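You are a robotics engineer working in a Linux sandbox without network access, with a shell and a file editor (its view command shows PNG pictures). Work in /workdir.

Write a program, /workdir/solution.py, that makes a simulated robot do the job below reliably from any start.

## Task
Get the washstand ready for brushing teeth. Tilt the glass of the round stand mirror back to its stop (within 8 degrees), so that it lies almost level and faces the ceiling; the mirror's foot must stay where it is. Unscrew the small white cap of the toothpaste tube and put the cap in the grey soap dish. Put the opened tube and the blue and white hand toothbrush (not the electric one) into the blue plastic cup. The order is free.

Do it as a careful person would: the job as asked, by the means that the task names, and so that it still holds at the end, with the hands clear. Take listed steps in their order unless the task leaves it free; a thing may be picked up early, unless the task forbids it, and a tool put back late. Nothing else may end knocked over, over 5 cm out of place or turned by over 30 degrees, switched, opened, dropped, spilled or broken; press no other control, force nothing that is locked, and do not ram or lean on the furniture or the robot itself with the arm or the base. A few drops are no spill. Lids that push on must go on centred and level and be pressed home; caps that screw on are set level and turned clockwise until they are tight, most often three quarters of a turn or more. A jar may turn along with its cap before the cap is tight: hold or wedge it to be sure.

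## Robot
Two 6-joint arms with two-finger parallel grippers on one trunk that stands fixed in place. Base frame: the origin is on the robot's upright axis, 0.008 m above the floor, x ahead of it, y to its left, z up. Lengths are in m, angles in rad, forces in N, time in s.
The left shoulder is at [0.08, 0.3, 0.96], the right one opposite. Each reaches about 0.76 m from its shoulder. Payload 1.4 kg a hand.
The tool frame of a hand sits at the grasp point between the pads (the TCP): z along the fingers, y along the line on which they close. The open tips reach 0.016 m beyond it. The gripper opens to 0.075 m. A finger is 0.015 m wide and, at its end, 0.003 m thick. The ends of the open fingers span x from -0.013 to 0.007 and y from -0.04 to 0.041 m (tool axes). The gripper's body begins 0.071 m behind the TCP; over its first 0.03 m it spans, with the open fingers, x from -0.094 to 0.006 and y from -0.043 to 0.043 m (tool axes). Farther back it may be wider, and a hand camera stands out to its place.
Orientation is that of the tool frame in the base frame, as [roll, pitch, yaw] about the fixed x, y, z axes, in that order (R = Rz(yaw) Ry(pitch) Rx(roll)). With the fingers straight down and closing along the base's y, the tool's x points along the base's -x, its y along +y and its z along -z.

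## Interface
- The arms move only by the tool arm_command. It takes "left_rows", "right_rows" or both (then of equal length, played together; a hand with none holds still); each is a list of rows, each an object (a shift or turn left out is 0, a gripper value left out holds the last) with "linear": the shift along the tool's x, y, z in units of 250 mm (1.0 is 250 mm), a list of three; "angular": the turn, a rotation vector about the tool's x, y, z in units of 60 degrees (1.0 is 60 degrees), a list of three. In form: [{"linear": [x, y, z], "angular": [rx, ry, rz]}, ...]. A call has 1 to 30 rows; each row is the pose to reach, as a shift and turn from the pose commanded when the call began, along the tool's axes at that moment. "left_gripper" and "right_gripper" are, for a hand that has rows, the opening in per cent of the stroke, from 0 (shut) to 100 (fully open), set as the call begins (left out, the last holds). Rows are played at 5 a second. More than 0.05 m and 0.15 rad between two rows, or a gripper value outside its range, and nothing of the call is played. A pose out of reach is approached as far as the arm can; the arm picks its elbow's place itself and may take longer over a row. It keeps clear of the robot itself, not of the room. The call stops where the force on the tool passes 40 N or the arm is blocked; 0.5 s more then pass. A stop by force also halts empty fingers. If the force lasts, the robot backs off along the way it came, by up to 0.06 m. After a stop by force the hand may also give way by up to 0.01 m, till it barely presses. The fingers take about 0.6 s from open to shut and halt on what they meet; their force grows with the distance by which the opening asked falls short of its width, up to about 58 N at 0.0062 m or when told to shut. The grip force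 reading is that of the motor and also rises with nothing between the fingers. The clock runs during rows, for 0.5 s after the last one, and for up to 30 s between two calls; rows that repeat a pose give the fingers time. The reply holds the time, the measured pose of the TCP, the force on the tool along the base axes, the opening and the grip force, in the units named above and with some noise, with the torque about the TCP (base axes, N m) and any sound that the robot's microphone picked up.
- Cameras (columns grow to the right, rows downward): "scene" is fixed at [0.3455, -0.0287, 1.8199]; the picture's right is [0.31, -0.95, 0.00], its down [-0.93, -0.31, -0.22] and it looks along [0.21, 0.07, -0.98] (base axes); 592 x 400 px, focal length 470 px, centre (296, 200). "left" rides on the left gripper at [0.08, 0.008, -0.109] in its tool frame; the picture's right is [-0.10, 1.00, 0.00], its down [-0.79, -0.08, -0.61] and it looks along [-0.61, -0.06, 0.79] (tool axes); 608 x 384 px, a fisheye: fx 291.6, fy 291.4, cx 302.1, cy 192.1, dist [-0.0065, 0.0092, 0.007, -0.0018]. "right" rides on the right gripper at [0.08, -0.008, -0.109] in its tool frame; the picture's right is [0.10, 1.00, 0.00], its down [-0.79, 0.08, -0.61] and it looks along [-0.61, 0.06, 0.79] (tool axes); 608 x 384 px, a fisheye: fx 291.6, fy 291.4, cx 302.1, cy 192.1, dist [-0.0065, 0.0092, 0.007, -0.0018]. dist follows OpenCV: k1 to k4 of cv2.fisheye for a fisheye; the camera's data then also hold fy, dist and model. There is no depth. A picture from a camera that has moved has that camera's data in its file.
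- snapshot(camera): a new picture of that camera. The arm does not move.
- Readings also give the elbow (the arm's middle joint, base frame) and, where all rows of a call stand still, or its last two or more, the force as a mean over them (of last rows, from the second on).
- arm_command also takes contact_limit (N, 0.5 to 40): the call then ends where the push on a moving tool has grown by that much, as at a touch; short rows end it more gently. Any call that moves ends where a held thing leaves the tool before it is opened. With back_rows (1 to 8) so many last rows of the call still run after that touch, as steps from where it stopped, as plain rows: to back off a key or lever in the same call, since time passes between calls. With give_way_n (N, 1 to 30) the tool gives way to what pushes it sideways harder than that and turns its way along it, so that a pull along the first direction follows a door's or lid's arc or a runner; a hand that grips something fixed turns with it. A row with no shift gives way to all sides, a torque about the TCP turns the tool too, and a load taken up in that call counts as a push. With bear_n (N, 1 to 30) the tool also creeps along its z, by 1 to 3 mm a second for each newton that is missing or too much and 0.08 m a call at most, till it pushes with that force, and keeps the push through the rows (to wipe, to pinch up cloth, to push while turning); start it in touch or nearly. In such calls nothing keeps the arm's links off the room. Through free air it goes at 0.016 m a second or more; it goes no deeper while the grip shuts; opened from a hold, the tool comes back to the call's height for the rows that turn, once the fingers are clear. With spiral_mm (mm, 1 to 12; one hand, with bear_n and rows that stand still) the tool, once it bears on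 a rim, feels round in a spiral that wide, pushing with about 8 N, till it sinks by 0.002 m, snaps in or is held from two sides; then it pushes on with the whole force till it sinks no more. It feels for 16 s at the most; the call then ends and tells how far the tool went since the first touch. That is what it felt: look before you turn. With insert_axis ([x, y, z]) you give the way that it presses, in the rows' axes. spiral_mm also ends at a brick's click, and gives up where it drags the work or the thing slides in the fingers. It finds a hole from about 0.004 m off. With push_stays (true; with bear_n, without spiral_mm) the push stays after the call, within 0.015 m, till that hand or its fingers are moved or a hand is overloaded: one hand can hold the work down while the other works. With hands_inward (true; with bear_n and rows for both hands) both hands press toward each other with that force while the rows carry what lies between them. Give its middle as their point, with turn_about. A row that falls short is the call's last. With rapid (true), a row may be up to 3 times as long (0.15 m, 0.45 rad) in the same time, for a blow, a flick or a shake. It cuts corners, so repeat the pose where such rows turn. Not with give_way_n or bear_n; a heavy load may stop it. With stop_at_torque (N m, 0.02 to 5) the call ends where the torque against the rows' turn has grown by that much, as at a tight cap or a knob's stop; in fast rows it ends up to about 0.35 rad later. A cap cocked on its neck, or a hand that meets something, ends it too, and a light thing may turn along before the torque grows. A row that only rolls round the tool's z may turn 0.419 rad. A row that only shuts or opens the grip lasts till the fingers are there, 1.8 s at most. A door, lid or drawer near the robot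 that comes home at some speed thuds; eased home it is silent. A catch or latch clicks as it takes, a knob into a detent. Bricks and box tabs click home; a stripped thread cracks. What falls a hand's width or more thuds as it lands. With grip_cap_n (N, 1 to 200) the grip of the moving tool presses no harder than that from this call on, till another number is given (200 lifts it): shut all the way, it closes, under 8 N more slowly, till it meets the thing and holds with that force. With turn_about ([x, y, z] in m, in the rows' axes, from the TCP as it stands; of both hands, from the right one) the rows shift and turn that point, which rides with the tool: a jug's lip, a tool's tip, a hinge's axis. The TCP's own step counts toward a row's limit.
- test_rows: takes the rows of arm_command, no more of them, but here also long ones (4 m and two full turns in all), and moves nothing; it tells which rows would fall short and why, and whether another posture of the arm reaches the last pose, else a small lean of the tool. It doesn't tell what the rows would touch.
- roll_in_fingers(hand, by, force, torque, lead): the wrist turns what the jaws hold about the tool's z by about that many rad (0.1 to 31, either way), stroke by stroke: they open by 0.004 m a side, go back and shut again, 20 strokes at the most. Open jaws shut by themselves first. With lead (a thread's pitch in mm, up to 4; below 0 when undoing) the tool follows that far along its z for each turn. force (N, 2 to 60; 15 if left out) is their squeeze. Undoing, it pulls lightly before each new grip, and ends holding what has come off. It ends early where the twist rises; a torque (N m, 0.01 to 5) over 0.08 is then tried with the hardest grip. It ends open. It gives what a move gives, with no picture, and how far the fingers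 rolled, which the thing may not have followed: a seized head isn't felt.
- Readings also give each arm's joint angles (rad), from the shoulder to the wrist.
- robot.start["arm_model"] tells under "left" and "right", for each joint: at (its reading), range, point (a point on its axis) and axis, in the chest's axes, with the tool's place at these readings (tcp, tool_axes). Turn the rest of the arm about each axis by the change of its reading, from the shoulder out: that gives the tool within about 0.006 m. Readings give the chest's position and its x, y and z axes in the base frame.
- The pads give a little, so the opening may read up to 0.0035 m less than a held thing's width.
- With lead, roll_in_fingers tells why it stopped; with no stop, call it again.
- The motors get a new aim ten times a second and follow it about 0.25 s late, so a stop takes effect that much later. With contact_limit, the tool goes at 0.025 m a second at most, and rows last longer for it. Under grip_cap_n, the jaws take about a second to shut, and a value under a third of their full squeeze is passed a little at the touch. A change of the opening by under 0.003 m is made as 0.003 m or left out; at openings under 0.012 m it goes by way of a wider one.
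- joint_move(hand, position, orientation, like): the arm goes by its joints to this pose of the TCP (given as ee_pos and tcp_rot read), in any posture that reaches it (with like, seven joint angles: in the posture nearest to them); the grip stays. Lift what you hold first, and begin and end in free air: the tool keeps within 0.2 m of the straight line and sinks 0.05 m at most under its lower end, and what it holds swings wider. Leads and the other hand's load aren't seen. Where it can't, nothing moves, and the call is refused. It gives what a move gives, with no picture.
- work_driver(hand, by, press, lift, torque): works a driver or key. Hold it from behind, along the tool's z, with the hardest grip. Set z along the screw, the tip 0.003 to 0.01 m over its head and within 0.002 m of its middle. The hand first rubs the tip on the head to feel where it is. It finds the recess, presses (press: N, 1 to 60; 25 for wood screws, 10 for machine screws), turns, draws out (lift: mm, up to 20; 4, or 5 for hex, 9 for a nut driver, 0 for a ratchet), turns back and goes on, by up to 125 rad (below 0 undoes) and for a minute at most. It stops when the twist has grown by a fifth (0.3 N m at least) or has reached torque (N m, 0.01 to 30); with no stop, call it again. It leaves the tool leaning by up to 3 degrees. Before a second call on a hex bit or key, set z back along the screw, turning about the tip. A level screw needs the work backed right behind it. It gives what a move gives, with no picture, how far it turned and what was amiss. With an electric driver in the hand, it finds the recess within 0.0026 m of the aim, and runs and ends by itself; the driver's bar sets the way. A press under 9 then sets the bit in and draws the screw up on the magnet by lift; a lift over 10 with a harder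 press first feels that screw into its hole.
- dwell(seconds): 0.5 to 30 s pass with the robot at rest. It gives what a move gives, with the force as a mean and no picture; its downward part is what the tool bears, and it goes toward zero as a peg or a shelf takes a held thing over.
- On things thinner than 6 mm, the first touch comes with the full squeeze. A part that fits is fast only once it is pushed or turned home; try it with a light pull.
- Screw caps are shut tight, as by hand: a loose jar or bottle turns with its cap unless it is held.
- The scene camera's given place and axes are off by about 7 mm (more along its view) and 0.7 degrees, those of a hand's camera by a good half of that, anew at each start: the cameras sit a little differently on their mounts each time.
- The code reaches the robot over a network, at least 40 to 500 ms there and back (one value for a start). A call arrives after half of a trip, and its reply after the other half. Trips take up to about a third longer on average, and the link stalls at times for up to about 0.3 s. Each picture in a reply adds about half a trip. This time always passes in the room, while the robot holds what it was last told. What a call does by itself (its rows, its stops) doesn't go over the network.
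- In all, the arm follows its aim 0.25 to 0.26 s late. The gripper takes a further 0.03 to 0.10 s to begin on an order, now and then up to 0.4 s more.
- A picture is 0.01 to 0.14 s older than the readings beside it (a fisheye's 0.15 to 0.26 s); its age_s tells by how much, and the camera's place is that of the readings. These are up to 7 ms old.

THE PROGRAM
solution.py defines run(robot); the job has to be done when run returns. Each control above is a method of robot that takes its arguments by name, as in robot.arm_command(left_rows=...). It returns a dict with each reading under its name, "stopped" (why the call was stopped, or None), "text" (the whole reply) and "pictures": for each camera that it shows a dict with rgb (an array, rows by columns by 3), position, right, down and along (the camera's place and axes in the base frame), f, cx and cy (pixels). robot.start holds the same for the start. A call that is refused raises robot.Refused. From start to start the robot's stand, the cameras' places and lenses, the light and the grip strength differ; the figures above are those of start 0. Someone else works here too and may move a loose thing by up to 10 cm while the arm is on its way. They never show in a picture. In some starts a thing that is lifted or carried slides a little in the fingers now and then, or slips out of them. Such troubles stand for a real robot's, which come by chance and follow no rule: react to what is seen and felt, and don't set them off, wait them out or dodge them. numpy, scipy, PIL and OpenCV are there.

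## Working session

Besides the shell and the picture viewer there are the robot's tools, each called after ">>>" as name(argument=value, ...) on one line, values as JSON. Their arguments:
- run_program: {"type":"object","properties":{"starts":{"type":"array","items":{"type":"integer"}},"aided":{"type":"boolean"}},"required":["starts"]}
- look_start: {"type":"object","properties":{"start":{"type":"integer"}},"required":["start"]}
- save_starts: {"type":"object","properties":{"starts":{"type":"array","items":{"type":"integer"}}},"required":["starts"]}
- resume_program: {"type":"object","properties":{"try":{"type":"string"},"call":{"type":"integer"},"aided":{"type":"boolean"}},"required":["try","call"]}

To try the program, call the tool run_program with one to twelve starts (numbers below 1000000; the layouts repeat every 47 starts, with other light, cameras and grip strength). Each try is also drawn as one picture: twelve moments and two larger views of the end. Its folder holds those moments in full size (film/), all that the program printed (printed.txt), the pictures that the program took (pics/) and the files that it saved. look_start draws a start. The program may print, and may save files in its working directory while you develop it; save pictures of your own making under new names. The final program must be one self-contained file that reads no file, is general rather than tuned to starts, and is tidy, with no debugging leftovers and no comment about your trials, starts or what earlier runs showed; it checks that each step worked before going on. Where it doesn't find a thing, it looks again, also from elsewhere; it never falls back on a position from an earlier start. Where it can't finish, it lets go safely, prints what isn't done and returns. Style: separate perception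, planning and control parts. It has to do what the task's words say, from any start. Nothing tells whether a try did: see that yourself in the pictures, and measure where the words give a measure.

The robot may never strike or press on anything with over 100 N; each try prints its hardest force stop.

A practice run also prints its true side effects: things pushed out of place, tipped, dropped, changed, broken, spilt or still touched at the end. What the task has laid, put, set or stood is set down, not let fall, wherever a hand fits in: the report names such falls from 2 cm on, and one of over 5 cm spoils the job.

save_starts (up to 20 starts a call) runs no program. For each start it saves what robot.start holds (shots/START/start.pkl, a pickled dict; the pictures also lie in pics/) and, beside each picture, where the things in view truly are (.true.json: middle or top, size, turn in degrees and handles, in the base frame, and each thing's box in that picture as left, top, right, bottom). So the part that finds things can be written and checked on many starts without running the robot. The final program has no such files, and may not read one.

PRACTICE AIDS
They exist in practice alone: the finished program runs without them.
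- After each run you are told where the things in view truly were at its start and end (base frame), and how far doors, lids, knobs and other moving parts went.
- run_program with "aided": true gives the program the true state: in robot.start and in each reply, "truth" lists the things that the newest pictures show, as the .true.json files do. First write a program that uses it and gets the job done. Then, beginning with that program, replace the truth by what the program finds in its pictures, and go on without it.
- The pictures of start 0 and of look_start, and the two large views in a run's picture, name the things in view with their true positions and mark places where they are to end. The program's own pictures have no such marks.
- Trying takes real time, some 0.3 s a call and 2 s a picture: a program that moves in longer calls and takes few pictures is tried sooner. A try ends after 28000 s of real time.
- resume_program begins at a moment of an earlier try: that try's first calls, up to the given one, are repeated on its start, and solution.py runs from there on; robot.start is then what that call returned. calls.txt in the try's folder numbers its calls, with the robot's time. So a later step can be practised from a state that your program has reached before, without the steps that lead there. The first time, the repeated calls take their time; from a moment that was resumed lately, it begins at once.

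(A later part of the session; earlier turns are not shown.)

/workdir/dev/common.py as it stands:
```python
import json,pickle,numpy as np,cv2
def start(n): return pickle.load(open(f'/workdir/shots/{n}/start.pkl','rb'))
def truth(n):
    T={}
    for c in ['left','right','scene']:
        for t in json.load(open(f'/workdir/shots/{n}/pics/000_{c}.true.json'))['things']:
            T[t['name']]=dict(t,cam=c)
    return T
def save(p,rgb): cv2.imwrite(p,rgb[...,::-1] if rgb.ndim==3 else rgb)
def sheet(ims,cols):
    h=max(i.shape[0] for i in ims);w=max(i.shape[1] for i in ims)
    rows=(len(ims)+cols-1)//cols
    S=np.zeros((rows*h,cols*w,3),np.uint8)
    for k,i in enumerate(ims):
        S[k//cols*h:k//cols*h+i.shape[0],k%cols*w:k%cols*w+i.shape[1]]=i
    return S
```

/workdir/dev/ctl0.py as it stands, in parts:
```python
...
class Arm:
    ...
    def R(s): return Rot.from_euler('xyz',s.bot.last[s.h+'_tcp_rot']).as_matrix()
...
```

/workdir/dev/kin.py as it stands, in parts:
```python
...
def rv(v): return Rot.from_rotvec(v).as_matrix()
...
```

```bash
cd /workdir; ls runs/004_start0 runs/004_start0/* | head -70 | tr '\n' ' '; sed -n 2,200p runs/004_start0/printed.txt | cut -c1-400 | grep -v -E '^(left|right|chest)' | head -30; head -5 runs/004_start0/calls.txt | cut -c1-300
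```

```text
runs/004_start0/calls.txt runs/004_start0/film.png runs/004_start0/log.pkl runs/004_start0/printed.txt runs/004_start0/solution.py  runs/004_start0: calls.txt film film.png log.pkl pics printed.txt solution.py  runs/004_start0/film: 00_0s.png 01_14s.png 02_22s.png 03_32s.png 04_37s.png 05_43s.png 06_57s.png 07_57s.png 08_63s.png 09_73s.png 10_79s.png 11_93s.png  runs/004_start0/pics: 000_left.json 000_left.png 000_right.json 000_right.png 000_scene.json 000_scene.png 004_scene.json 004_scene.png 012_scene.json 012_scene.png 013_left.json 013_left.png 014_right.json 014_right.png 017_scene.json 017_scene.png 018_left.json 018_left.png 019_right.json 019_right.png 022_scene.json 022_scene.png 023_left.json 023_left.png 024_right.json 024_right.png 027_left.json 027_left.png 028_right.json 028_right.png 035_scene.json 035_scene.png 038_scene.json 038_scene.png 040_right.json 040_right.png 043_right.json 043_right.png 045_right.json 045_right.png ['Refused', 'start']
clock: 1.6
 t 1.6 right p [ 0.3982 -0.3019  1.004 ] err mm [-0.3 -0.8 -0.4] deg [ 0.1 -0.1 -0.1] F [-6.5, -0.9, -4.0] T [-0.01, -0.09, -0.02] w 0.0749 0.0 q [-0.007  0.438  1.19   1.504  1.566 -0.005]
 t 3.5 left p [0.4094 0.3003 1.0022] err mm [12.4  0.9 -1.8] deg [ 0.1 -3.6  0.1] F [-6.6, -0.8, -3.7] T [-0.02, -0.45, 0.02] w 0.0749 0.1 q [ 0.003  0.428  1.204  1.445  1.578 -0.005]
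{'stopped': None, 'text': 'right hand would fall short: row 1 (row 1: joint 4 at its end (1 is at the shoulder); short by 0.287 m and 0.0 rad; no clear posture reaches the last pose from here)', 'right hand would fall short': 'row 1 (row 1: joint 4 at its end (1 is at the shoulder); short by 0.287 m and 0.0 rad; no clear posture reaches the last pose from here)', 'truth': [{'name': 'tilting mirror
taken dict_keys(['stopped', 'text', 'taken', 'truth', 'pictures'])
clock: 6.5
 t 6.5 right p [ 0.3982 -0.3017  1.0041] err mm [-0.3 -0.6 -0.3] deg [ 0.1 -0.1 -0.1] F [-3.5, 0.0, -2.7] T [-0.01, -0.02, 0.02] w 0.0749 0.1 q [-0.007  0.438  1.19   1.504  1.566 -0.005]
 t 15.2 right p [ 0.4242 -0.0613  1.0467] err mm [ 4.2    -1.3    -3.3001] deg [-0.1  0.6 -0.7] F [5.2, 0.5, 0.0] T [-0.01, 0.07, -0.04] w 0.0749 0.1 q [ 0.25   0.059  2.299 -0.778  0.552  0.002]
 t 23.9 left p [0.4247 0.101  1.0483] err mm [ 4.7     1.     -1.7003] deg [0.3 0.4 0.5] F [5.6, -1.1, 0.7] T [0.02, 0.07, 0.05] w 0.0749 0.1 q [ 0.127  0.03   2.32  -0.761  0.428 -0.009]
 t 31.6 right p [ 0.4181 -0.0595  1.0504] err mm [-1.9001  0.5     0.3997] deg [-0.1 -0.2 -0. ] F [-2.8, -0.1, 0.5] T [-0.03, -0.04, -0.02] w 0.0749 0.1 q [ 0.192  0.279  2.234 -0.939  0.483  1.564]
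 t 35.1 right p [ 0.4189 -0.0594  1.0503] err mm [-1.1001  0.6     0.2997] deg [ 0.1 -0.  -0. ] F [-1.9, -0.2, 0.7] T [0.04, 0.01, -0.01] w 0.0 44.3 q [ 0.192  0.283  2.234 -0.949  0.483  1.574]
 t 36.8 left p [0.4236 0.1009 1.0482] err mm [ 3.6     0.9    -1.8003] deg [0.2 0.5 0.5] F [2.0, -0.6, -0.7] T [-0.03, 0.0, 0.02] w 0.0 44.3 q [ 0.127  0.026  2.323 -0.764  0.428 -0.007]
 t 40.1 right p [ 0.4189 -0.0594  1.0503] err mm [-1.1001  0.6     0.2997] deg [ 0.1 -0.  -0. ] F [-1.6, -0.1, -0.1] T [0.0, -0.01, 0.0] w 0.03 0.1 q [ 0.192  0.283  2.234 -0.949  0.483  1.574]
 t 41.5 left p [0.4238 0.1007 1.0502] err mm [3.8    0.7    0.1997] deg [-0.  -0.1  0.5] F [1.6, -0.3, 0.4] T [0.01, 0.04, 0.07] w 0.03 0.0 q [ 0.127  0.026  2.327 -0.785  0.428  0.   ]
IK err 0.035024771587541165
 t 51.6 left p [0.3924 0.298  1.0477] err mm [15.4051 -2.0037 -0.3569] deg [-0.4 -4.1 -0.2] F [0.0, 0.1, -0.9] T [-0.04, -0.45, 0.02] w 0.03 0.0 q [0.002 0.278 1.22  1.463 1.564 0.   ]
 t 56.6 right p [ 0.4232 -0.0014  1.3468] err mm [ 3.2002 -1.3999 -3.1996] deg [0.  0.4 0.1] F [-2.3, -1.0, -3.9] T [0.02, -0.1, 0.02] w 0.0749 0.1 q [0.34  0.272 0.984 0.316 0.63  1.576]
 t 62.9 right p [ 0.4228 -0.0006  1.3474] err mm [ 2.7997 -0.6001 -2.6007] deg [ 0.1  0.8 -0. ] F [6.1, 2.7, 7.9] T [-0.04, 0.16, -0.01] w 0.0749 0.0 q [0.417 0.276 0.752 0.545 0.709 0.012]
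IK err 0.0436602191033374
 t 67.1 right p [ 0.5512 -0.0075  0.9213] err mm [2.2062 0.1138 6.6088] deg [ 0.9 -0.4 -0.3] F [0.4, 0.3, 0.7] T [0.0, 0.07, -0.02] w 0.0749 0.0 q [ 0.473  1.028  0.569  1.091  1.159 -0.819]
IK err 0.030328790073528605
 t 69.3 right p [ 0.5594 -0.0025  0.8691] err mm [0.6873 0.3598 6.891 ] deg [ 0.5 -0.4 -0.3] F [-6.4, -2.7, 0.4] T [-0.01, 0.01, 0.0] w 0.0749 0.1 q [ 0.475  1.124  0.585  1.011  1.164 -0.829]
IK err 0.02388908435183643
 t 71.7 right p [ 0.5634 -0.0009  0.8299] err mm [-0.3732 -0.5327  4.3942] deg [ 0.2 -0.  -0.2] F [-13.5, -7.3, -1.0] T [0.02, -0.01, 0.04] w 0.0749 0.0 q [ 0.475  1.197  0.593  0.949  1.166 -0.833]
 t 74.6 right p [ 0.5104 -0.0386  0.8788] err mm [ 0.4  1.4 -1.2] deg [-0.2  0.2 -0.3] F [6.1, 3.6, 0.6] T [-0.01, 0.04, -0.05] w 0.0749 0.1 q [ 0.457  0.782  1.173  0.799  1.162 -0.85 ]
 t 76.6 right p [ 0.5108 -0.0381  0.8381] err mm [0.8 1.9 8.1] deg [ 0.4 -0.8 -0.3] F [0.0, 1.0, 3.2] T [-0.02, 0.07, -0.05] w 0.0749 0.0 q [ 0.459  0.805  1.302  0.627  1.164 -0.85 ]
 t 79.4 right p [ 0.5113 -0.04    0.9853] err mm [1.3 0.  5.3] deg [ 0.3 -0.8 -0.2] F [-8.0, -3.1, -3.5] T [0.01, -0.06, -0.02] w 0.0749 0.1 q [ 0.454  0.803  0.712  1.22   1.162 -0.855]
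 t 83.7 right p [ 0.5998 -0.1184  0.9419] err mm [-0.1953  1.6015 -8.0976] deg [-0.1  1.   0.7] F [6.3, 3.1, 1.6] T [-0.02, 0.08, 0.06] w 0.0749 0.0 q [0.3   0.71  1.138 0.578 1.546 0.22 ]
 t 89.1 left p [0.4995 0.2988 0.9664] err mm [-0.4997 -1.2    -3.5997] deg [-0.   0.9 -0.1] F [6.0, 1.6, 0.9] T [-0.06, 0.07, -0.03] w 0.0745 0.0 q [0.003 0.14  1.878 0.353 1.571 0.   ]
1 1.6 s arm_command
2 3.5 s arm_command
3 3.9 s test_rows
4 4.4 s snapshot
5 6.5 s dwell
```

View /workdir/runs/004_start0/film.png

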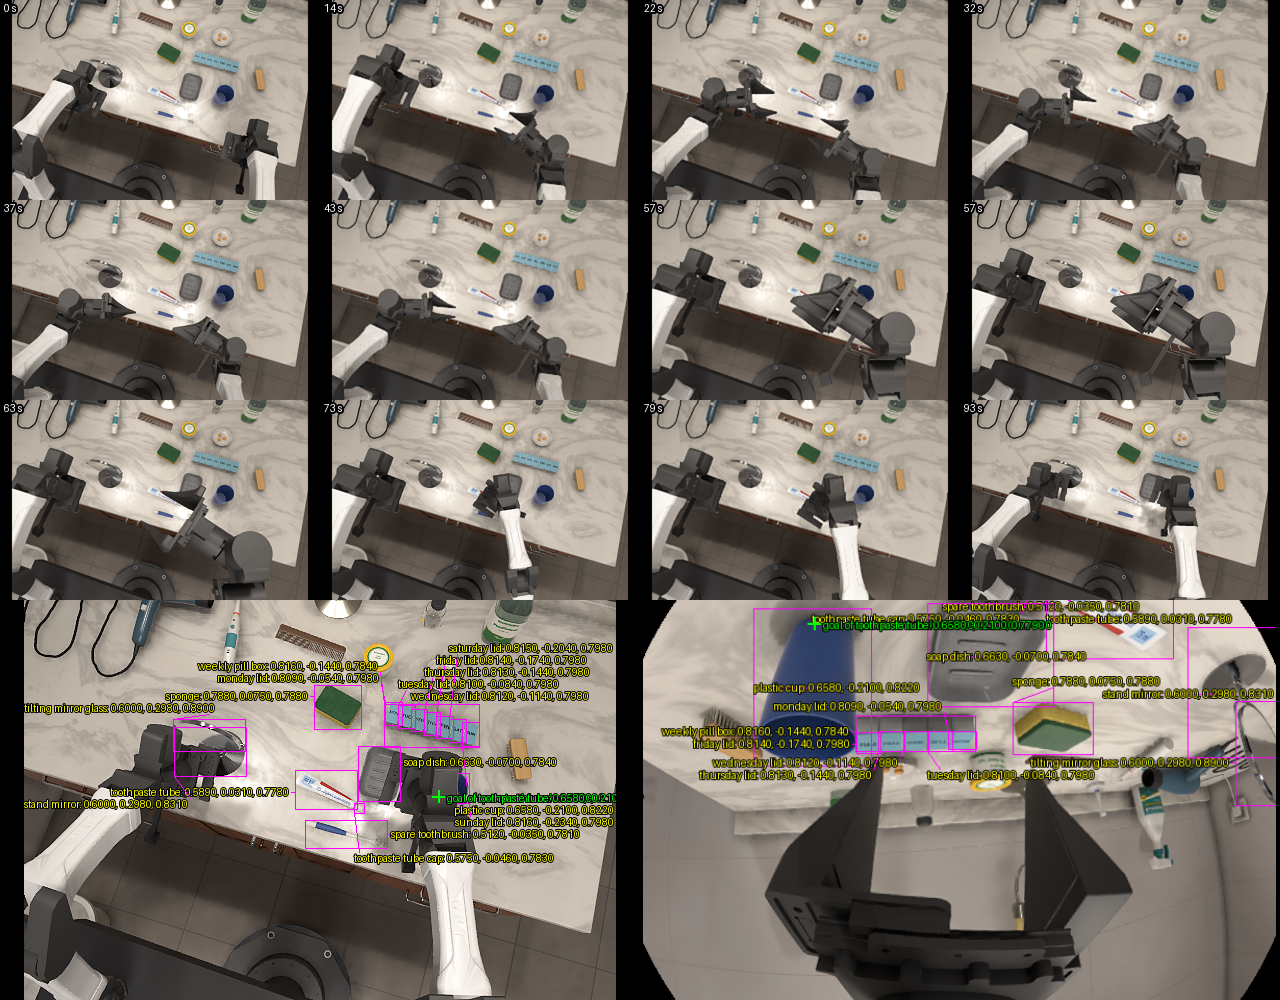

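```bash
cd /workdir/dev && cat >> common.py <<'E'
import glob,os
def rdir(k): return sorted(glob.glob(f'/workdir/runs/{k:03d}_*'))[0]
def pic(k,name):
    f=glob.glob(f'{rdir(k)}/pics/{name:03d}_*.png')[0] if isinstance(name,int) else f'{rdir(k)}/pics/{name}.png'
    d=json.load(open(f[:-3]+'json'));d={a:(np.array(b) if isinstance(b,list) else b) for a,b in d.items()}
    d['rgb']=cv2.imread(f)[...,::-1].copy();d['name']=os.path.basename(f)[:-4];return d
def lab(im,t):
    im=im.copy();cv2.putText(im,str(t),(4,16),0,0.5,(255,255,0),1);return im
def picsheet(k,names,cols=3,out='/workdir/pics/z.png',scale=1):
    save(out,sheet([lab(cv2.resize(pic(k,n)['rgb'],None,fx=scale,fy=scale,interpolation=cv2.INTER_AREA if scale<1 else cv2.INTER_CUBIC),pic(k,n)['name']) for n in names],cols))
np.set_printoptions(precision=4,suppress=True,linewidth=170)
E
ls ../runs/004_start0/pics/*.png | xargs -n1 basename | tr '\n' ' '; python3 -c "
from common import *
picsheet(4,[13,18,24,28,43,45,50,55,62])
"
```

```text
000_left.png 000_right.png 000_scene.png 004_scene.png 012_scene.png 013_left.png 014_right.png 017_scene.png 018_left.png 019_right.png 022_scene.png 023_left.png 024_right.png 027_left.png 028_right.png 035_scene.png 038_scene.png 040_right.png 043_right.png 045_right.png 046_scene.png 048_right.png 050_right.png 054_right.png 057_left.png 059_left.png Traceback (most recent call last):
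  File "<string>", line 3, in <module>
    picsheet(4,[13,18,24,28,43,45,50,55,62])
    ~~~~~~~~^^^^^^^^^^^^^^^^^^^^^^^^^^^^^^^^
  File "/workdir/dev/common.py", line 26, in picsheet
    save(out,sheet([lab(cv2.resize(pic(k,n)['rgb'],None,fx=scale,fy=scale,interpolation=cv2.INTER_AREA if scale<1 else cv2.INTER_CUBIC),pic(k,n)['name']) for n in names],cols))
                                   ~~~^^^^^
  File "/workdir/dev/common.py", line 20, in pic
    f=glob.glob(f'{rdir(k)}/pics/{name:03d}_*.png')[0] if isinstance(name,int) else f'{rdir(k)}/pics/{name}.png'
      ~~~~~~~~~~~~~~~~~~~~~~~~~~~~~~~~~~~~~~~~~~~~~^^^
IndexError: list index out of range
```

```bash
cd /workdir/dev && python3 -c "
from common import *
picsheet(4,[13,18,24,28,43,45,50,57,59])
"
```

```text
(no output)
```

View /workdir/pics/z.png

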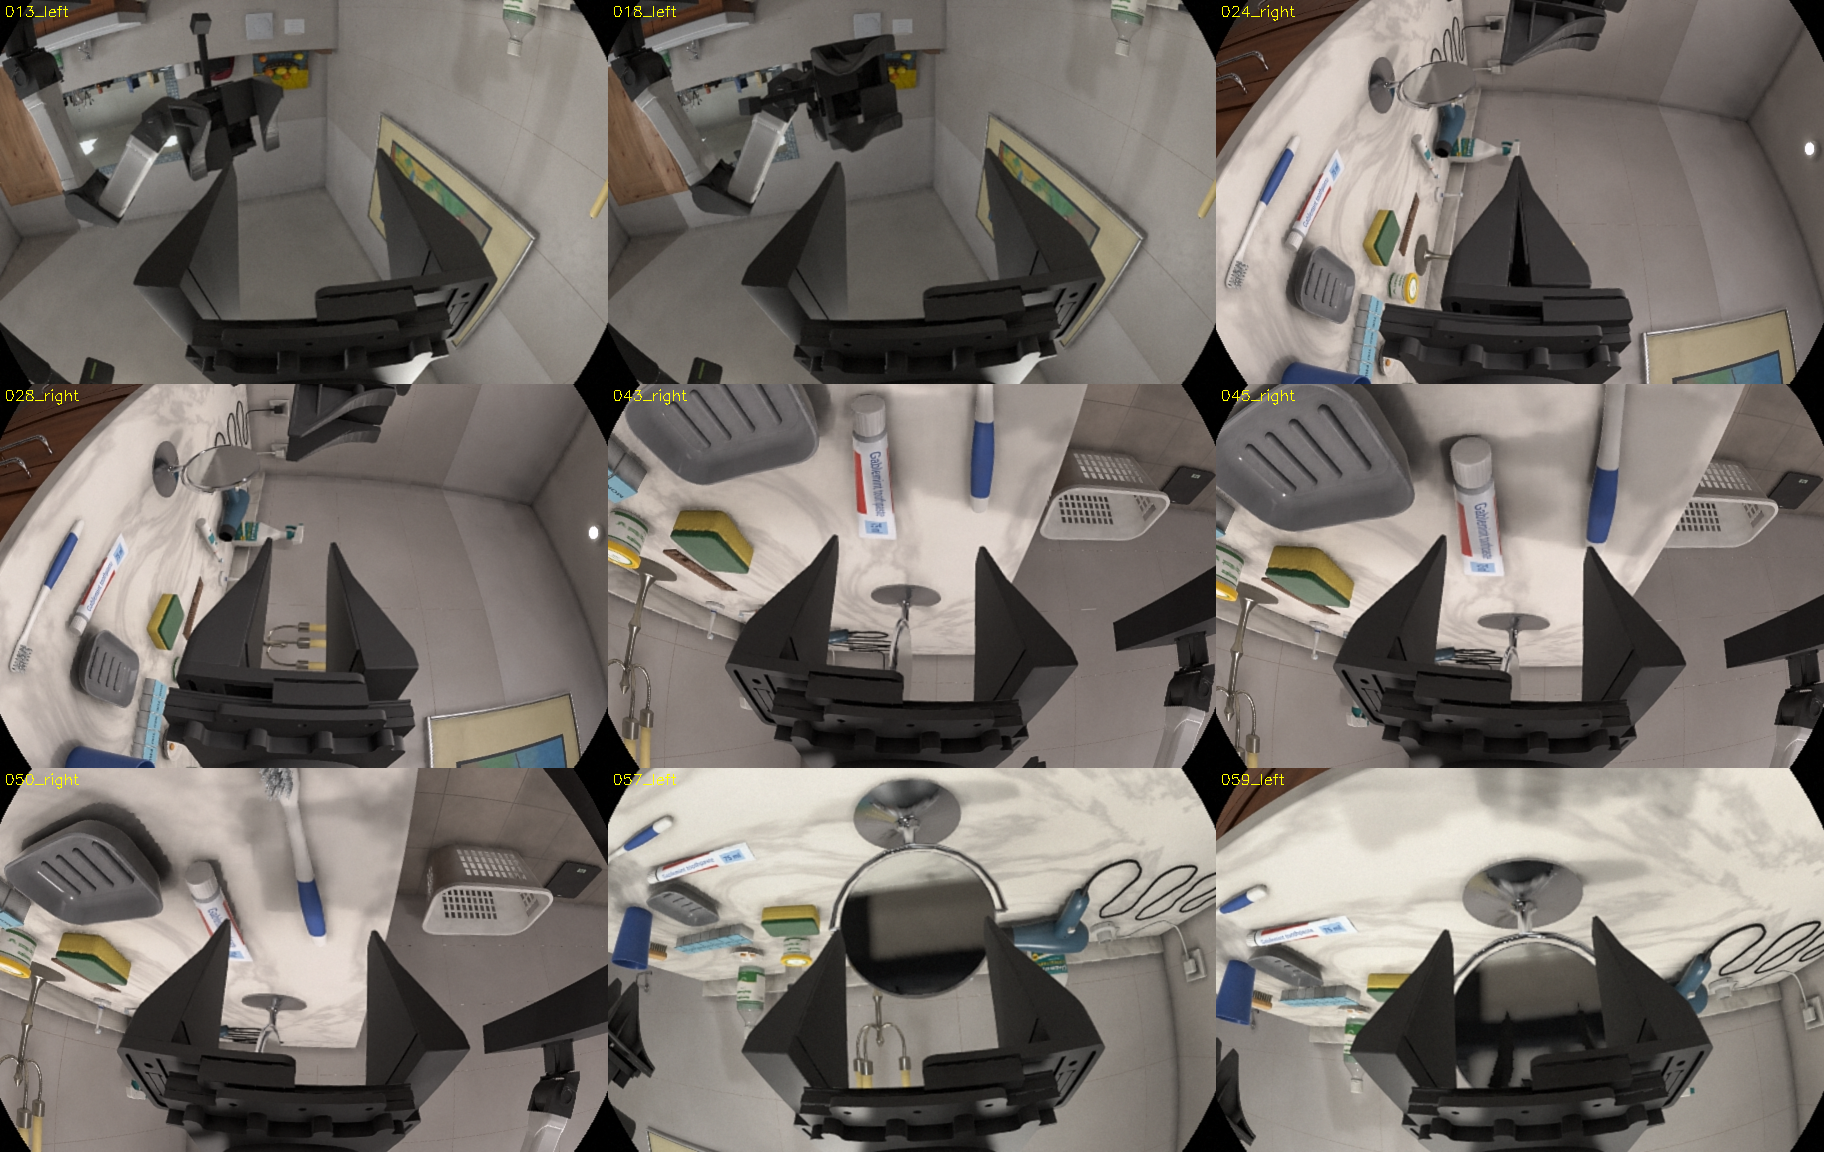

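```bash
cd /workdir/dev && cat > cam.py <<'E'
import numpy as np,cv2
class Cam:
    def __init__(s,d):
        s.pos=np.array(d['position'],float);R=np.c_[d['right'],d['down'],d['along']]
        u,_,v=np.linalg.svd(R);s.R=u@v
        s.f=np.array([d['f'],d.get('fy',d['f'])]);s.c=np.array([d['cx'],d['cy']]);s.k=d.get('dist');s.rgb=d.get('rgb')
    def proj_c(s,X):
        if s.k is None: return X[...,:2]/X[...,2:]*s.f+s.c
        r=np.linalg.norm(X[...,:2],axis=-1,keepdims=True)+1e-12;t=np.arctan2(r,X[...,2:])
        td=t*(1+s.k[0]*t**2+s.k[1]*t**4+s.k[2]*t**6+s.k[3]*t**8)
        return X[...,:2]/r*td*s.f+s.c
    def proj(s,P): return s.proj_c((np.asarray(P,float)-s.pos)@s.R)
    def ray_c(s,uv):
        m=(np.asarray(uv,float)-s.c)/s.f
        if s.k is None:
            d=np.concatenate([m,np.ones_like(m[...,:1])],-1);return d/np.linalg.norm(d,axis=-1,keepdims=True)
        td=np.linalg.norm(m,axis=-1,keepdims=True)+1e-12;t=td.copy()
        for _ in range(8): t=td/(1+s.k[0]*t**2+s.k[1]*t**4+s.k[2]*t**6+s.k[3]*t**8)
        return np.concatenate([m/td*np.sin(t),np.cos(t)],-1)
    def ray(s,uv): return s.ray_c(uv)@s.R.T
    def on_z(s,uv,z):
        d=s.ray(uv);return s.pos+d*((z-s.pos[2])/d[...,2:])
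E
python3 -c "
from common import *;from cam import *;from kin import *
log=pickle.load(open(rdir(4)+'/log.pkl','rb'))
ims=[]
for n in [35,38]:
    c=Cam(pic(4,n));r=log[n-1][2];p=np.array(r['right_ee_pos']);R=Rot.from_euler('xyz',r['right_tcp_rot']).as_matrix()
    a=R[:,0] if n==35 else R[:,1]
    o=p if n==35 else p-0.04*R[:,0]
    u,v=np.meshgrid(np.arange(-0.26,0.04,0.0004),np.arange(-0.14,0.14,0.0004))
    uv=c.proj(o+u[...,None]*R[:,2]+v[...,None]*a).astype(np.float32)
    im=cv2.remap(c.rgb,uv[...,0],uv[...,1],cv2.INTER_CUBIC);im=(255*(im/255)**0.6).astype(np.uint8)
    for k in range(0,750,50):
        for j in range(0,700,50): cv2.circle(im,(k,j),2,(255,0,0) if (k==650 or j==350) else (0,255,0),-1)
    ims.append(im)
im=pic(4,43)['rgb'][0:175,175:362];ims.append(cv2.resize(im,None,fx=4,fy=4,interpolation=cv2.INTER_CUBIC))
im=pic(4,24)['rgb'][125:300,0:187];ims.append(cv2.resize(im,None,fx=4,fy=4,interpolation=cv2.INTER_CUBIC))
save('/workdir/pics/z.png',sheet(ims,2))
print(log[1][2]['text'])
print([t for t in log[43][2]['truth'] if 'tube' in t['name']])
"
```

```text
Traceback (most recent call last):
  File "<string>", line 6, in <module>
    c=Cam(pic(4,n));r=log[n-1][2];p=np.array(r['right_ee_pos']);R=Rot.from_euler('xyz',r['right_tcp_rot']).as_matrix()
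                                             ~^^^^^^^^^^^^^^^^
KeyError: 'right_ee_pos'
```

View /workdir/pics/z.png

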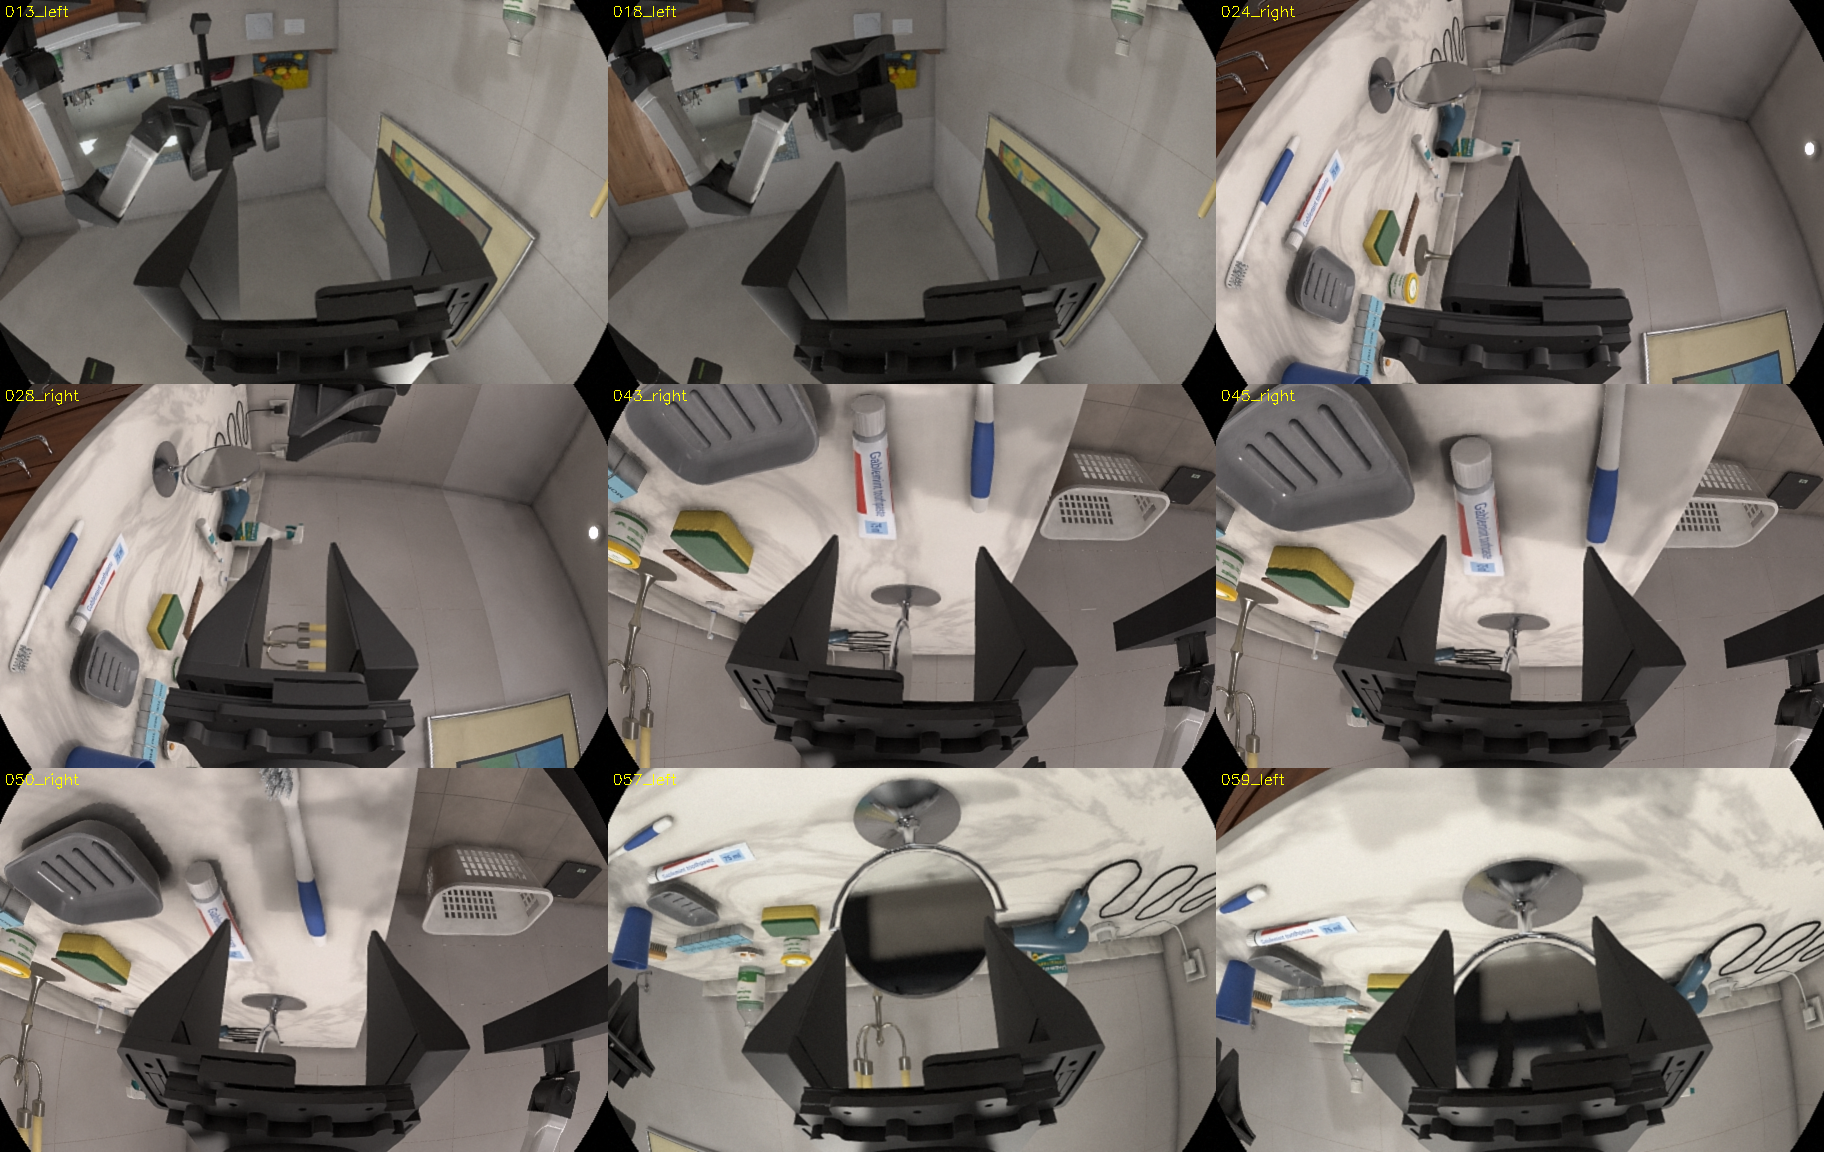

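```bash
cd /workdir/dev && cat >> common.py <<'E'
def states(k):
    log=pickle.load(open(rdir(k)+'/log.pkl','rb'));S=[];cur={}
    for n,kw,r in log:
        cur=dict(cur);cur.update(r);cur['call']=n;cur['kw']=kw;S.append(cur)
    return S
E
rm /workdir/pics/z.png; python3 -c "
from common import *;from cam import *;from kin import *
S=states(4)
print(S[1]['text'])
print([(i,s['call'],s['kw'].get('camera')) for i,s in enumerate(S) if s['call']=='snapshot'])
print(open(rdir(4)+'/calls.txt').read().replace('\n','; '))
sc=[s for s in S if s['kw'].get('camera')=='scene']
ims=[]
for n in [4,5]:
    r=sc[n];c=Cam(r['pictures']['scene']);p=np.array(r['right_ee_pos']);R=Rot.from_euler('xyz',r['right_tcp_rot']).as_matrix()
    a=R[:,0] if n==4 else R[:,1]
    o=p if n==4 else p-0.04*R[:,0]
    u,v=np.meshgrid(np.arange(-0.26,0.04,0.0004),np.arange(-0.14,0.14,0.0004))
    uv=c.proj(o+u[...,None]*R[:,2]+v[...,None]*a).astype(np.float32)
    im=cv2.remap(c.rgb,uv[...,0],uv[...,1],cv2.INTER_CUBIC);im=(255*(im/255)**0.6).astype(np.uint8)
    for k in range(0,750,50):
        for j in range(0,700,50): cv2.circle(im,(k,j),2,(255,0,0) if (k==650 or j==350) else (0,255,0),-1)
    ims.append(im)
im=pic(4,43)['rgb'][0:175,175:362];ims.append(cv2.resize(im,None,fx=4,fy=4,interpolation=cv2.INTER_CUBIC))
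im=pic(4,24)['rgb'][125:300,0:187];ims.append(cv2.resize(im,None,fx=4,fy=4,interpolation=cv2.INTER_CUBIC))
save('/workdir/pics/z.png',sheet(ims,2))
"
```

```text
clock: 1.6
left_ee_pos: [0.397, 0.2994, 0.884]
left_tcp_rot: [3.135, 0.002, 3.131]
left_contact_force: [0.3, -0.2, -0.3]
left_ft_torque: [-0.02, 0.03, -0.02]
left_gripper_width: 0.0749
left_grasp_force: 0.1
left_joint angles: [0.005, 0.466, 0.0, 1.632, 1.042, 1.578, -0.003]
left_elbow: [0.199, 0.299, 1.196]
right_ee_pos: [0.3982, -0.3019, 1.004]
right_tcp_rot: [3.137, 0.009, 3.14]
right_contact_force: [-6.5, -0.9, -4.0]
right_ft_torque: [-0.01, -0.09, -0.02]
right_gripper_width: 0.0749
right_grasp_force: 0.0
right_joint angles: [-0.007, 0.438, 0.0, 1.19, 1.504, 1.566, -0.005]
right_elbow: [0.1921, -0.3009, 1.1991]
right joints allow a turn about the tool's z of: [2.094, -2.094]
chest position: [-0.0001, -0.0, 0.96]
chest axes: [[1.0, 0.0, 0.0], [0.0, 1.0, 0.0], [0.0, 0.0, 1.0]]
[(4, 'snapshot', 'scene'), (10, 'snapshot', 'scene'), (11, 'snapshot', 'left'), (12, 'snapshot', 'right'), (14, 'snapshot', 'scene'), (15, 'snapshot', 'left'), (16, 'snapshot', 'right'), (19, 'snapshot', 'scene'), (20, 'snapshot', 'left'), (21, 'snapshot', 'right'), (24, 'snapshot', 'left'), (25, 'snapshot', 'right'), (29, 'snapshot', 'scene'), (31, 'snapshot', 'scene'), (33, 'snapshot', 'right'), (35, 'snapshot', 'right'), (37, 'snapshot', 'right'), (38, 'snapshot', 'scene'), (40, 'snapshot', 'right'), (42, 'snapshot', 'right'), (45, 'snapshot', 'right'), (47, 'snapshot', 'left'), (49, 'snapshot', 'left')]
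1 1.6 s arm_command; 2 3.5 s arm_command; 3 3.9 s test_rows; 4 4.4 s snapshot; 5 6.5 s dwell; 6 13.5 s arm_command; 7 15.2 s arm_command; 8 22.2 s arm_command; 9 23.9 s arm_command; 10 24.4 s snapshot; 11 25.0 s snapshot; 12 25.6 s snapshot; 13 31.6 s arm_command; 14 32.0 s snapshot; 15 32.7 s snapshot; 16 33.3 s snapshot; 17 35.1 s arm_command; 18 36.8 s arm_command; 19 37.2 s snapshot; 20 37.9 s snapshot; 21 38.5 s snapshot; 22 40.1 s arm_command; 23 41.5 s arm_command; 24 41.9 s snapshot; 25 42.5 s snapshot; 26 49.7 s arm_command; 27 51.6 s arm_command; 28 56.6 s arm_command; 29 57.0 s snapshot; 30 62.9 s arm_command; 31 63.4 s snapshot; 32 67.1 s arm_command; 33 67.5 s snapshot; 34 69.3 s arm_command; 35 69.8 s snapshot; 36 71.7 s arm_command; 37 72.2 s snapshot; 38 72.8 s snapshot; 39 74.6 s arm_command; 40 75.0 s snapshot; 41 76.6 s arm_command; 42 77.0 s snapshot; 43 79.4 s arm_command; 44 83.7 s arm_command; 45 84.2 s snapshot; 46 89.1 s arm_command; 47 89.6 s snapshot; 48 91.7 s arm_command; 49 92.2 s snapshot; 
```

View /workdir/pics/z.png

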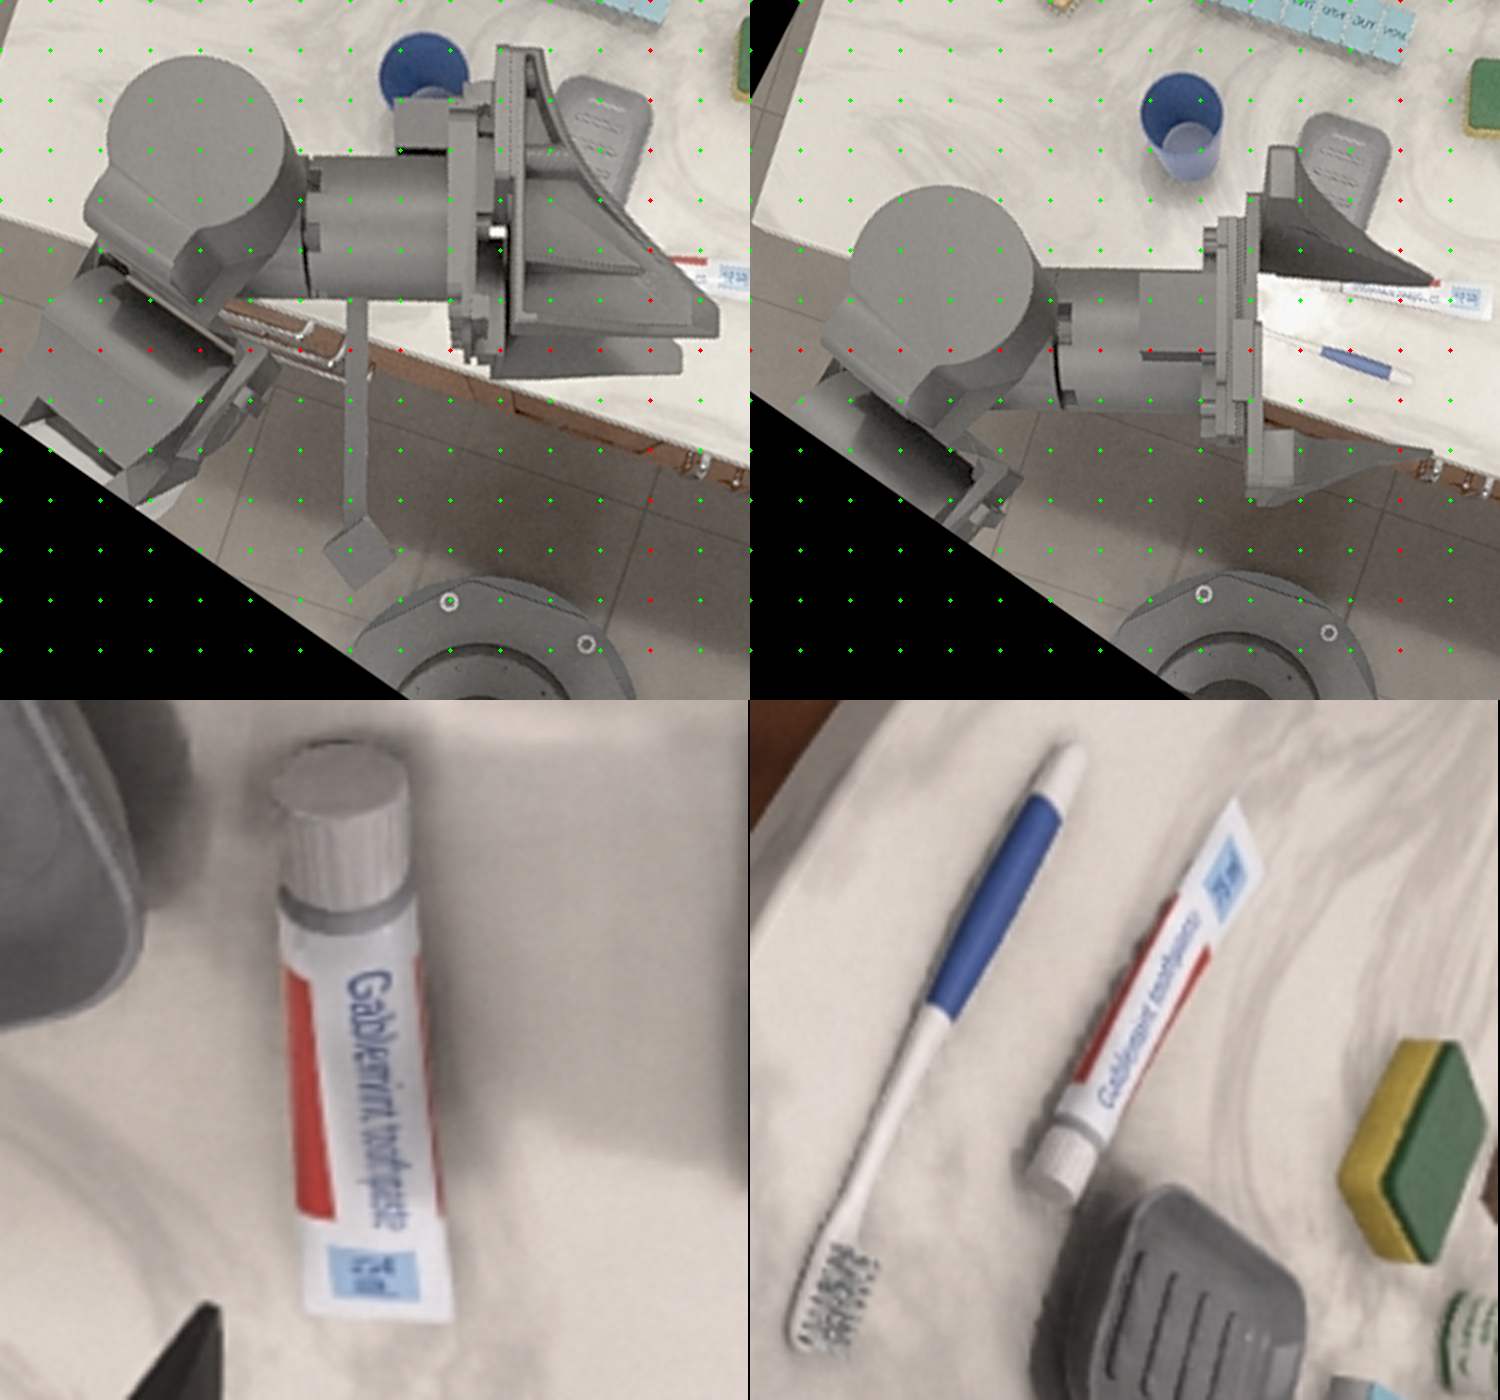

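```bash
cd /workdir/dev && cat > truecam.py <<'E'
from common import *;from cam import *;from kin import *
import itertools
C8=np.array(list(itertools.product([-.5,.5],repeat=3)))
def corners(t): return np.array(t['centre'])+(C8*t['size'])@rv([0,0,np.radians(t.get('yaw',0))]).T
def fit(s,name):
    c=Cam(s['pictures'][name]);H,W=c.rgb.shape[:2]
    ts=[t for t in s['truth'] if t.get('tilt')==0 and 'yaw' in t and 'box' in t]
    def res(x):
        R=rv(x[3:])@c.R;p=c.pos+x[:3];o=[]
        for t in ts:
            uv=c.proj_c((corners(t)-p)@R);b=np.r_[uv.min(0),uv.max(0)];B=np.array(t['box'],float)
            ok=(B>0)&(B<[W-1,H-1,W-1,H-1]);o+=list((b-B)[ok])
        return np.r_[o,x[:3]/0.05]
    r=least_squares(res,np.zeros(6),loss='soft_l1')
    return r.x,len(r.fun)-3,np.median(np.abs(r.fun)),np.median(np.abs(res(np.zeros(6))))
if __name__=='__main__':
    S=states(4)
    for i,s in enumerate(S):
        if s['call']=='snapshot':
            if i==35: print(s['truth'])
            n=s['kw']['camera']
            try:
                x,m,e,e0=fit(s,n);print(i,n,(x[:3]*1000).round(1),np.degrees(x[3:]).round(2),m,round(e,2),round(e0,2),s.get(n+'_joint angles'))
            except Exception as ex: print(i,n,ex)
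E
python3 truecam.py | cut -c1-1500
```

```text
4 scene [0. 0. 0.] [0. 0. 0.] 0 0.0 0.0 None
10 scene [0. 0. 0.] [0. 0. 0.] 0 0.0 0.0 None
11 left [0. 0. 0.] [0. 0. 0.] 0 0.0 0.0 [0.127, 0.03, 0.0, 2.32, -0.761, 0.428, -0.009]
12 right [0. 0. 0.] [0. 0. 0.] 0 0.0 0.0 [0.248, 0.061, 0.0, 2.299, -0.778, 0.552, 0.002]
14 scene [0. 0. 0.] [0. 0. 0.] 0 0.0 0.0 None
15 left [0. 0. 0.] [0. 0. 0.] 0 0.0 0.0 [0.127, 0.03, 0.0, 2.32, -0.761, 0.428, -0.009]
16 right [0. 0. 0.] [0. 0. 0.] 0 0.0 0.0 [0.192, 0.279, 0.0, 2.234, -0.939, 0.483, 1.564]
19 scene [0. 0. 0.] [0. 0. 0.] 0 0.0 0.0 None
20 left [0. 0. 0.] [0. 0. 0.] 0 0.0 0.0 [0.127, 0.026, 0.0, 2.323, -0.764, 0.428, -0.007]
21 right [0. 0. 0.] [0. 0. 0.] 0 0.0 0.0 [0.192, 0.283, 0.0, 2.234, -0.949, 0.483, 1.574]
24 left [0. 0. 0.] [0. 0. 0.] 0 0.0 0.0 [0.127, 0.026, 0.0, 2.327, -0.785, 0.428, 0.0]
25 right [0. 0. 0.] [0. 0. 0.] 0 0.0 0.0 [0.192, 0.283, 0.0, 2.234, -0.949, 0.483, 1.574]
29 scene [0. 0. 0.] [0. 0. 0.] 0 0.0 0.0 None
31 scene [0. 0. 0.] [0. 0. 0.] 0 0.0 0.0 None
33 right [0. 0. 0.] [0. 0. 0.] 0 0.0 0.0 [0.473, 1.028, 0.0, 0.569, 1.091, 1.159, -0.819]
[{'name': 'tilting mirror glass', 'centre': [0.6, 0.298, 0.89], 'handles': [[0.6, 0.298, 0.956]], 'moves': 'turns', 'axis': [-0.03, 1.0, 0.0], 'pivot': [0.6, 0.298, 0.89], 'now': 0.0, 'shut_open': [0.0, 80.0]}, {'name': 'spare toothbrush', 'centre': [0.512, -0.035, 0.781], 'size': [0.19, 0.015, 0.017], 'yaw': -88.0, 'tilt': 0, 'foot_top_z': [0.772, 0.789], 'handles': [[0.51, 0.003, 0.777]]}, {'name': 'plastic cup', 'centre': [0.658, -0.21, 0.822], 'size': [0.074, 0.072, 0.1], 'yaw': -178.0, 'tilt': 0, 'foot_top_z': [0.772, 0.872]}, {'name': 'toothpaste tube', 'centre': [0.589, 0.031, 0.778], 'size': [0.037, 0.02, 0.158], 'yaw': 169.0, 'tilt': 86, 'foot_top_z': [0.763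, 0.793]}, {'name': 'toothpaste tube cap', 'centre': [0.575, -0.046, 0.783], 'size': [0.018, 0.018, 0.017], 'yaw': 169.0, 'tilt': 86, 'foot_top_z': [0.773, 0.792]}, {'name': 'soap dish', 'centre': [0.663, -0.07, 0.784], 'size': [0.125, 0.09, 0.024], 'yaw': -178.0, 'tilt': 0, 'foot_top_z': [0.772, 0.796]}, {'name': 'sponge', 'centre': [0.788, 0.075, 0.788], 'corners': [[0.807, 0.024, 0.775], [0.827, 0.112, 0.775], [0.769, 0.125, 0.775], [0.749, 0.038, 0.801]], 'top_z': 0.804}, {'name': 'monday lid', 'centre': [0.809, -0.054, 0.798], 'handles': [[0.786, -0.055, 0.798]], 'moves': 'turns', 'axis': [-0.03, 1.0, 0.0], 'pivot': [0.834, -0.054, 0.798], 'now': -0.0, 'shut_open': [0.0, 115.0]}, {'name': 'tuesday lid', 'centre': [0.81, -0.084, 0.798], 'handles': [[0.787, -0.085, 0.798]], 'moves': 'turns', 'axis': [-0.03, 1.0
35 right [0. 0. 0.] [0. 0. 0.] 0 0.0 0.0 [0.475, 1.124, 0.0, 0.585, 1.011, 1.164, -0.829]
37 right [0. 0. 0.] [0. 0. 0.] 0 0.0 0.0 [0.475, 1.197, 0.0, 0.593, 0.949, 1.166, -0.833]
38 scene [0. 0. 0.] [0. 0. 0.] 0 0.0 0.0 None
40 right [0. 0. 0.] [0. 0. 0.] 0 0.0 0.0 [0.457, 0.782, 0.0, 1.173, 0.799, 1.162, -0.85]
42 right [0. 0. 0.] [0. 0. 0.] 0 0.0 0.0 [0.459, 0.805, 0.0, 1.302, 0.627, 1.164, -0.85]
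45 right [0. 0. 0.] [0. 0. 0.] 0 0.0 0.0 [0.3, 0.71, 0.0, 1.138, 0.578, 1.546, 0.22]
47 left [0. 0. 0.] [0. 0. 0.] 0 0.0 0.0 [0.003, 0.14, 0.0, 1.878, 0.353, 1.571, 0.0]
49 left [0. 0. 0.] [0. 0. 0.] 0 0.0 0.0 [-0.002, 0.33, 0.0, 1.909, 0.272, 1.571, 0.0]
```

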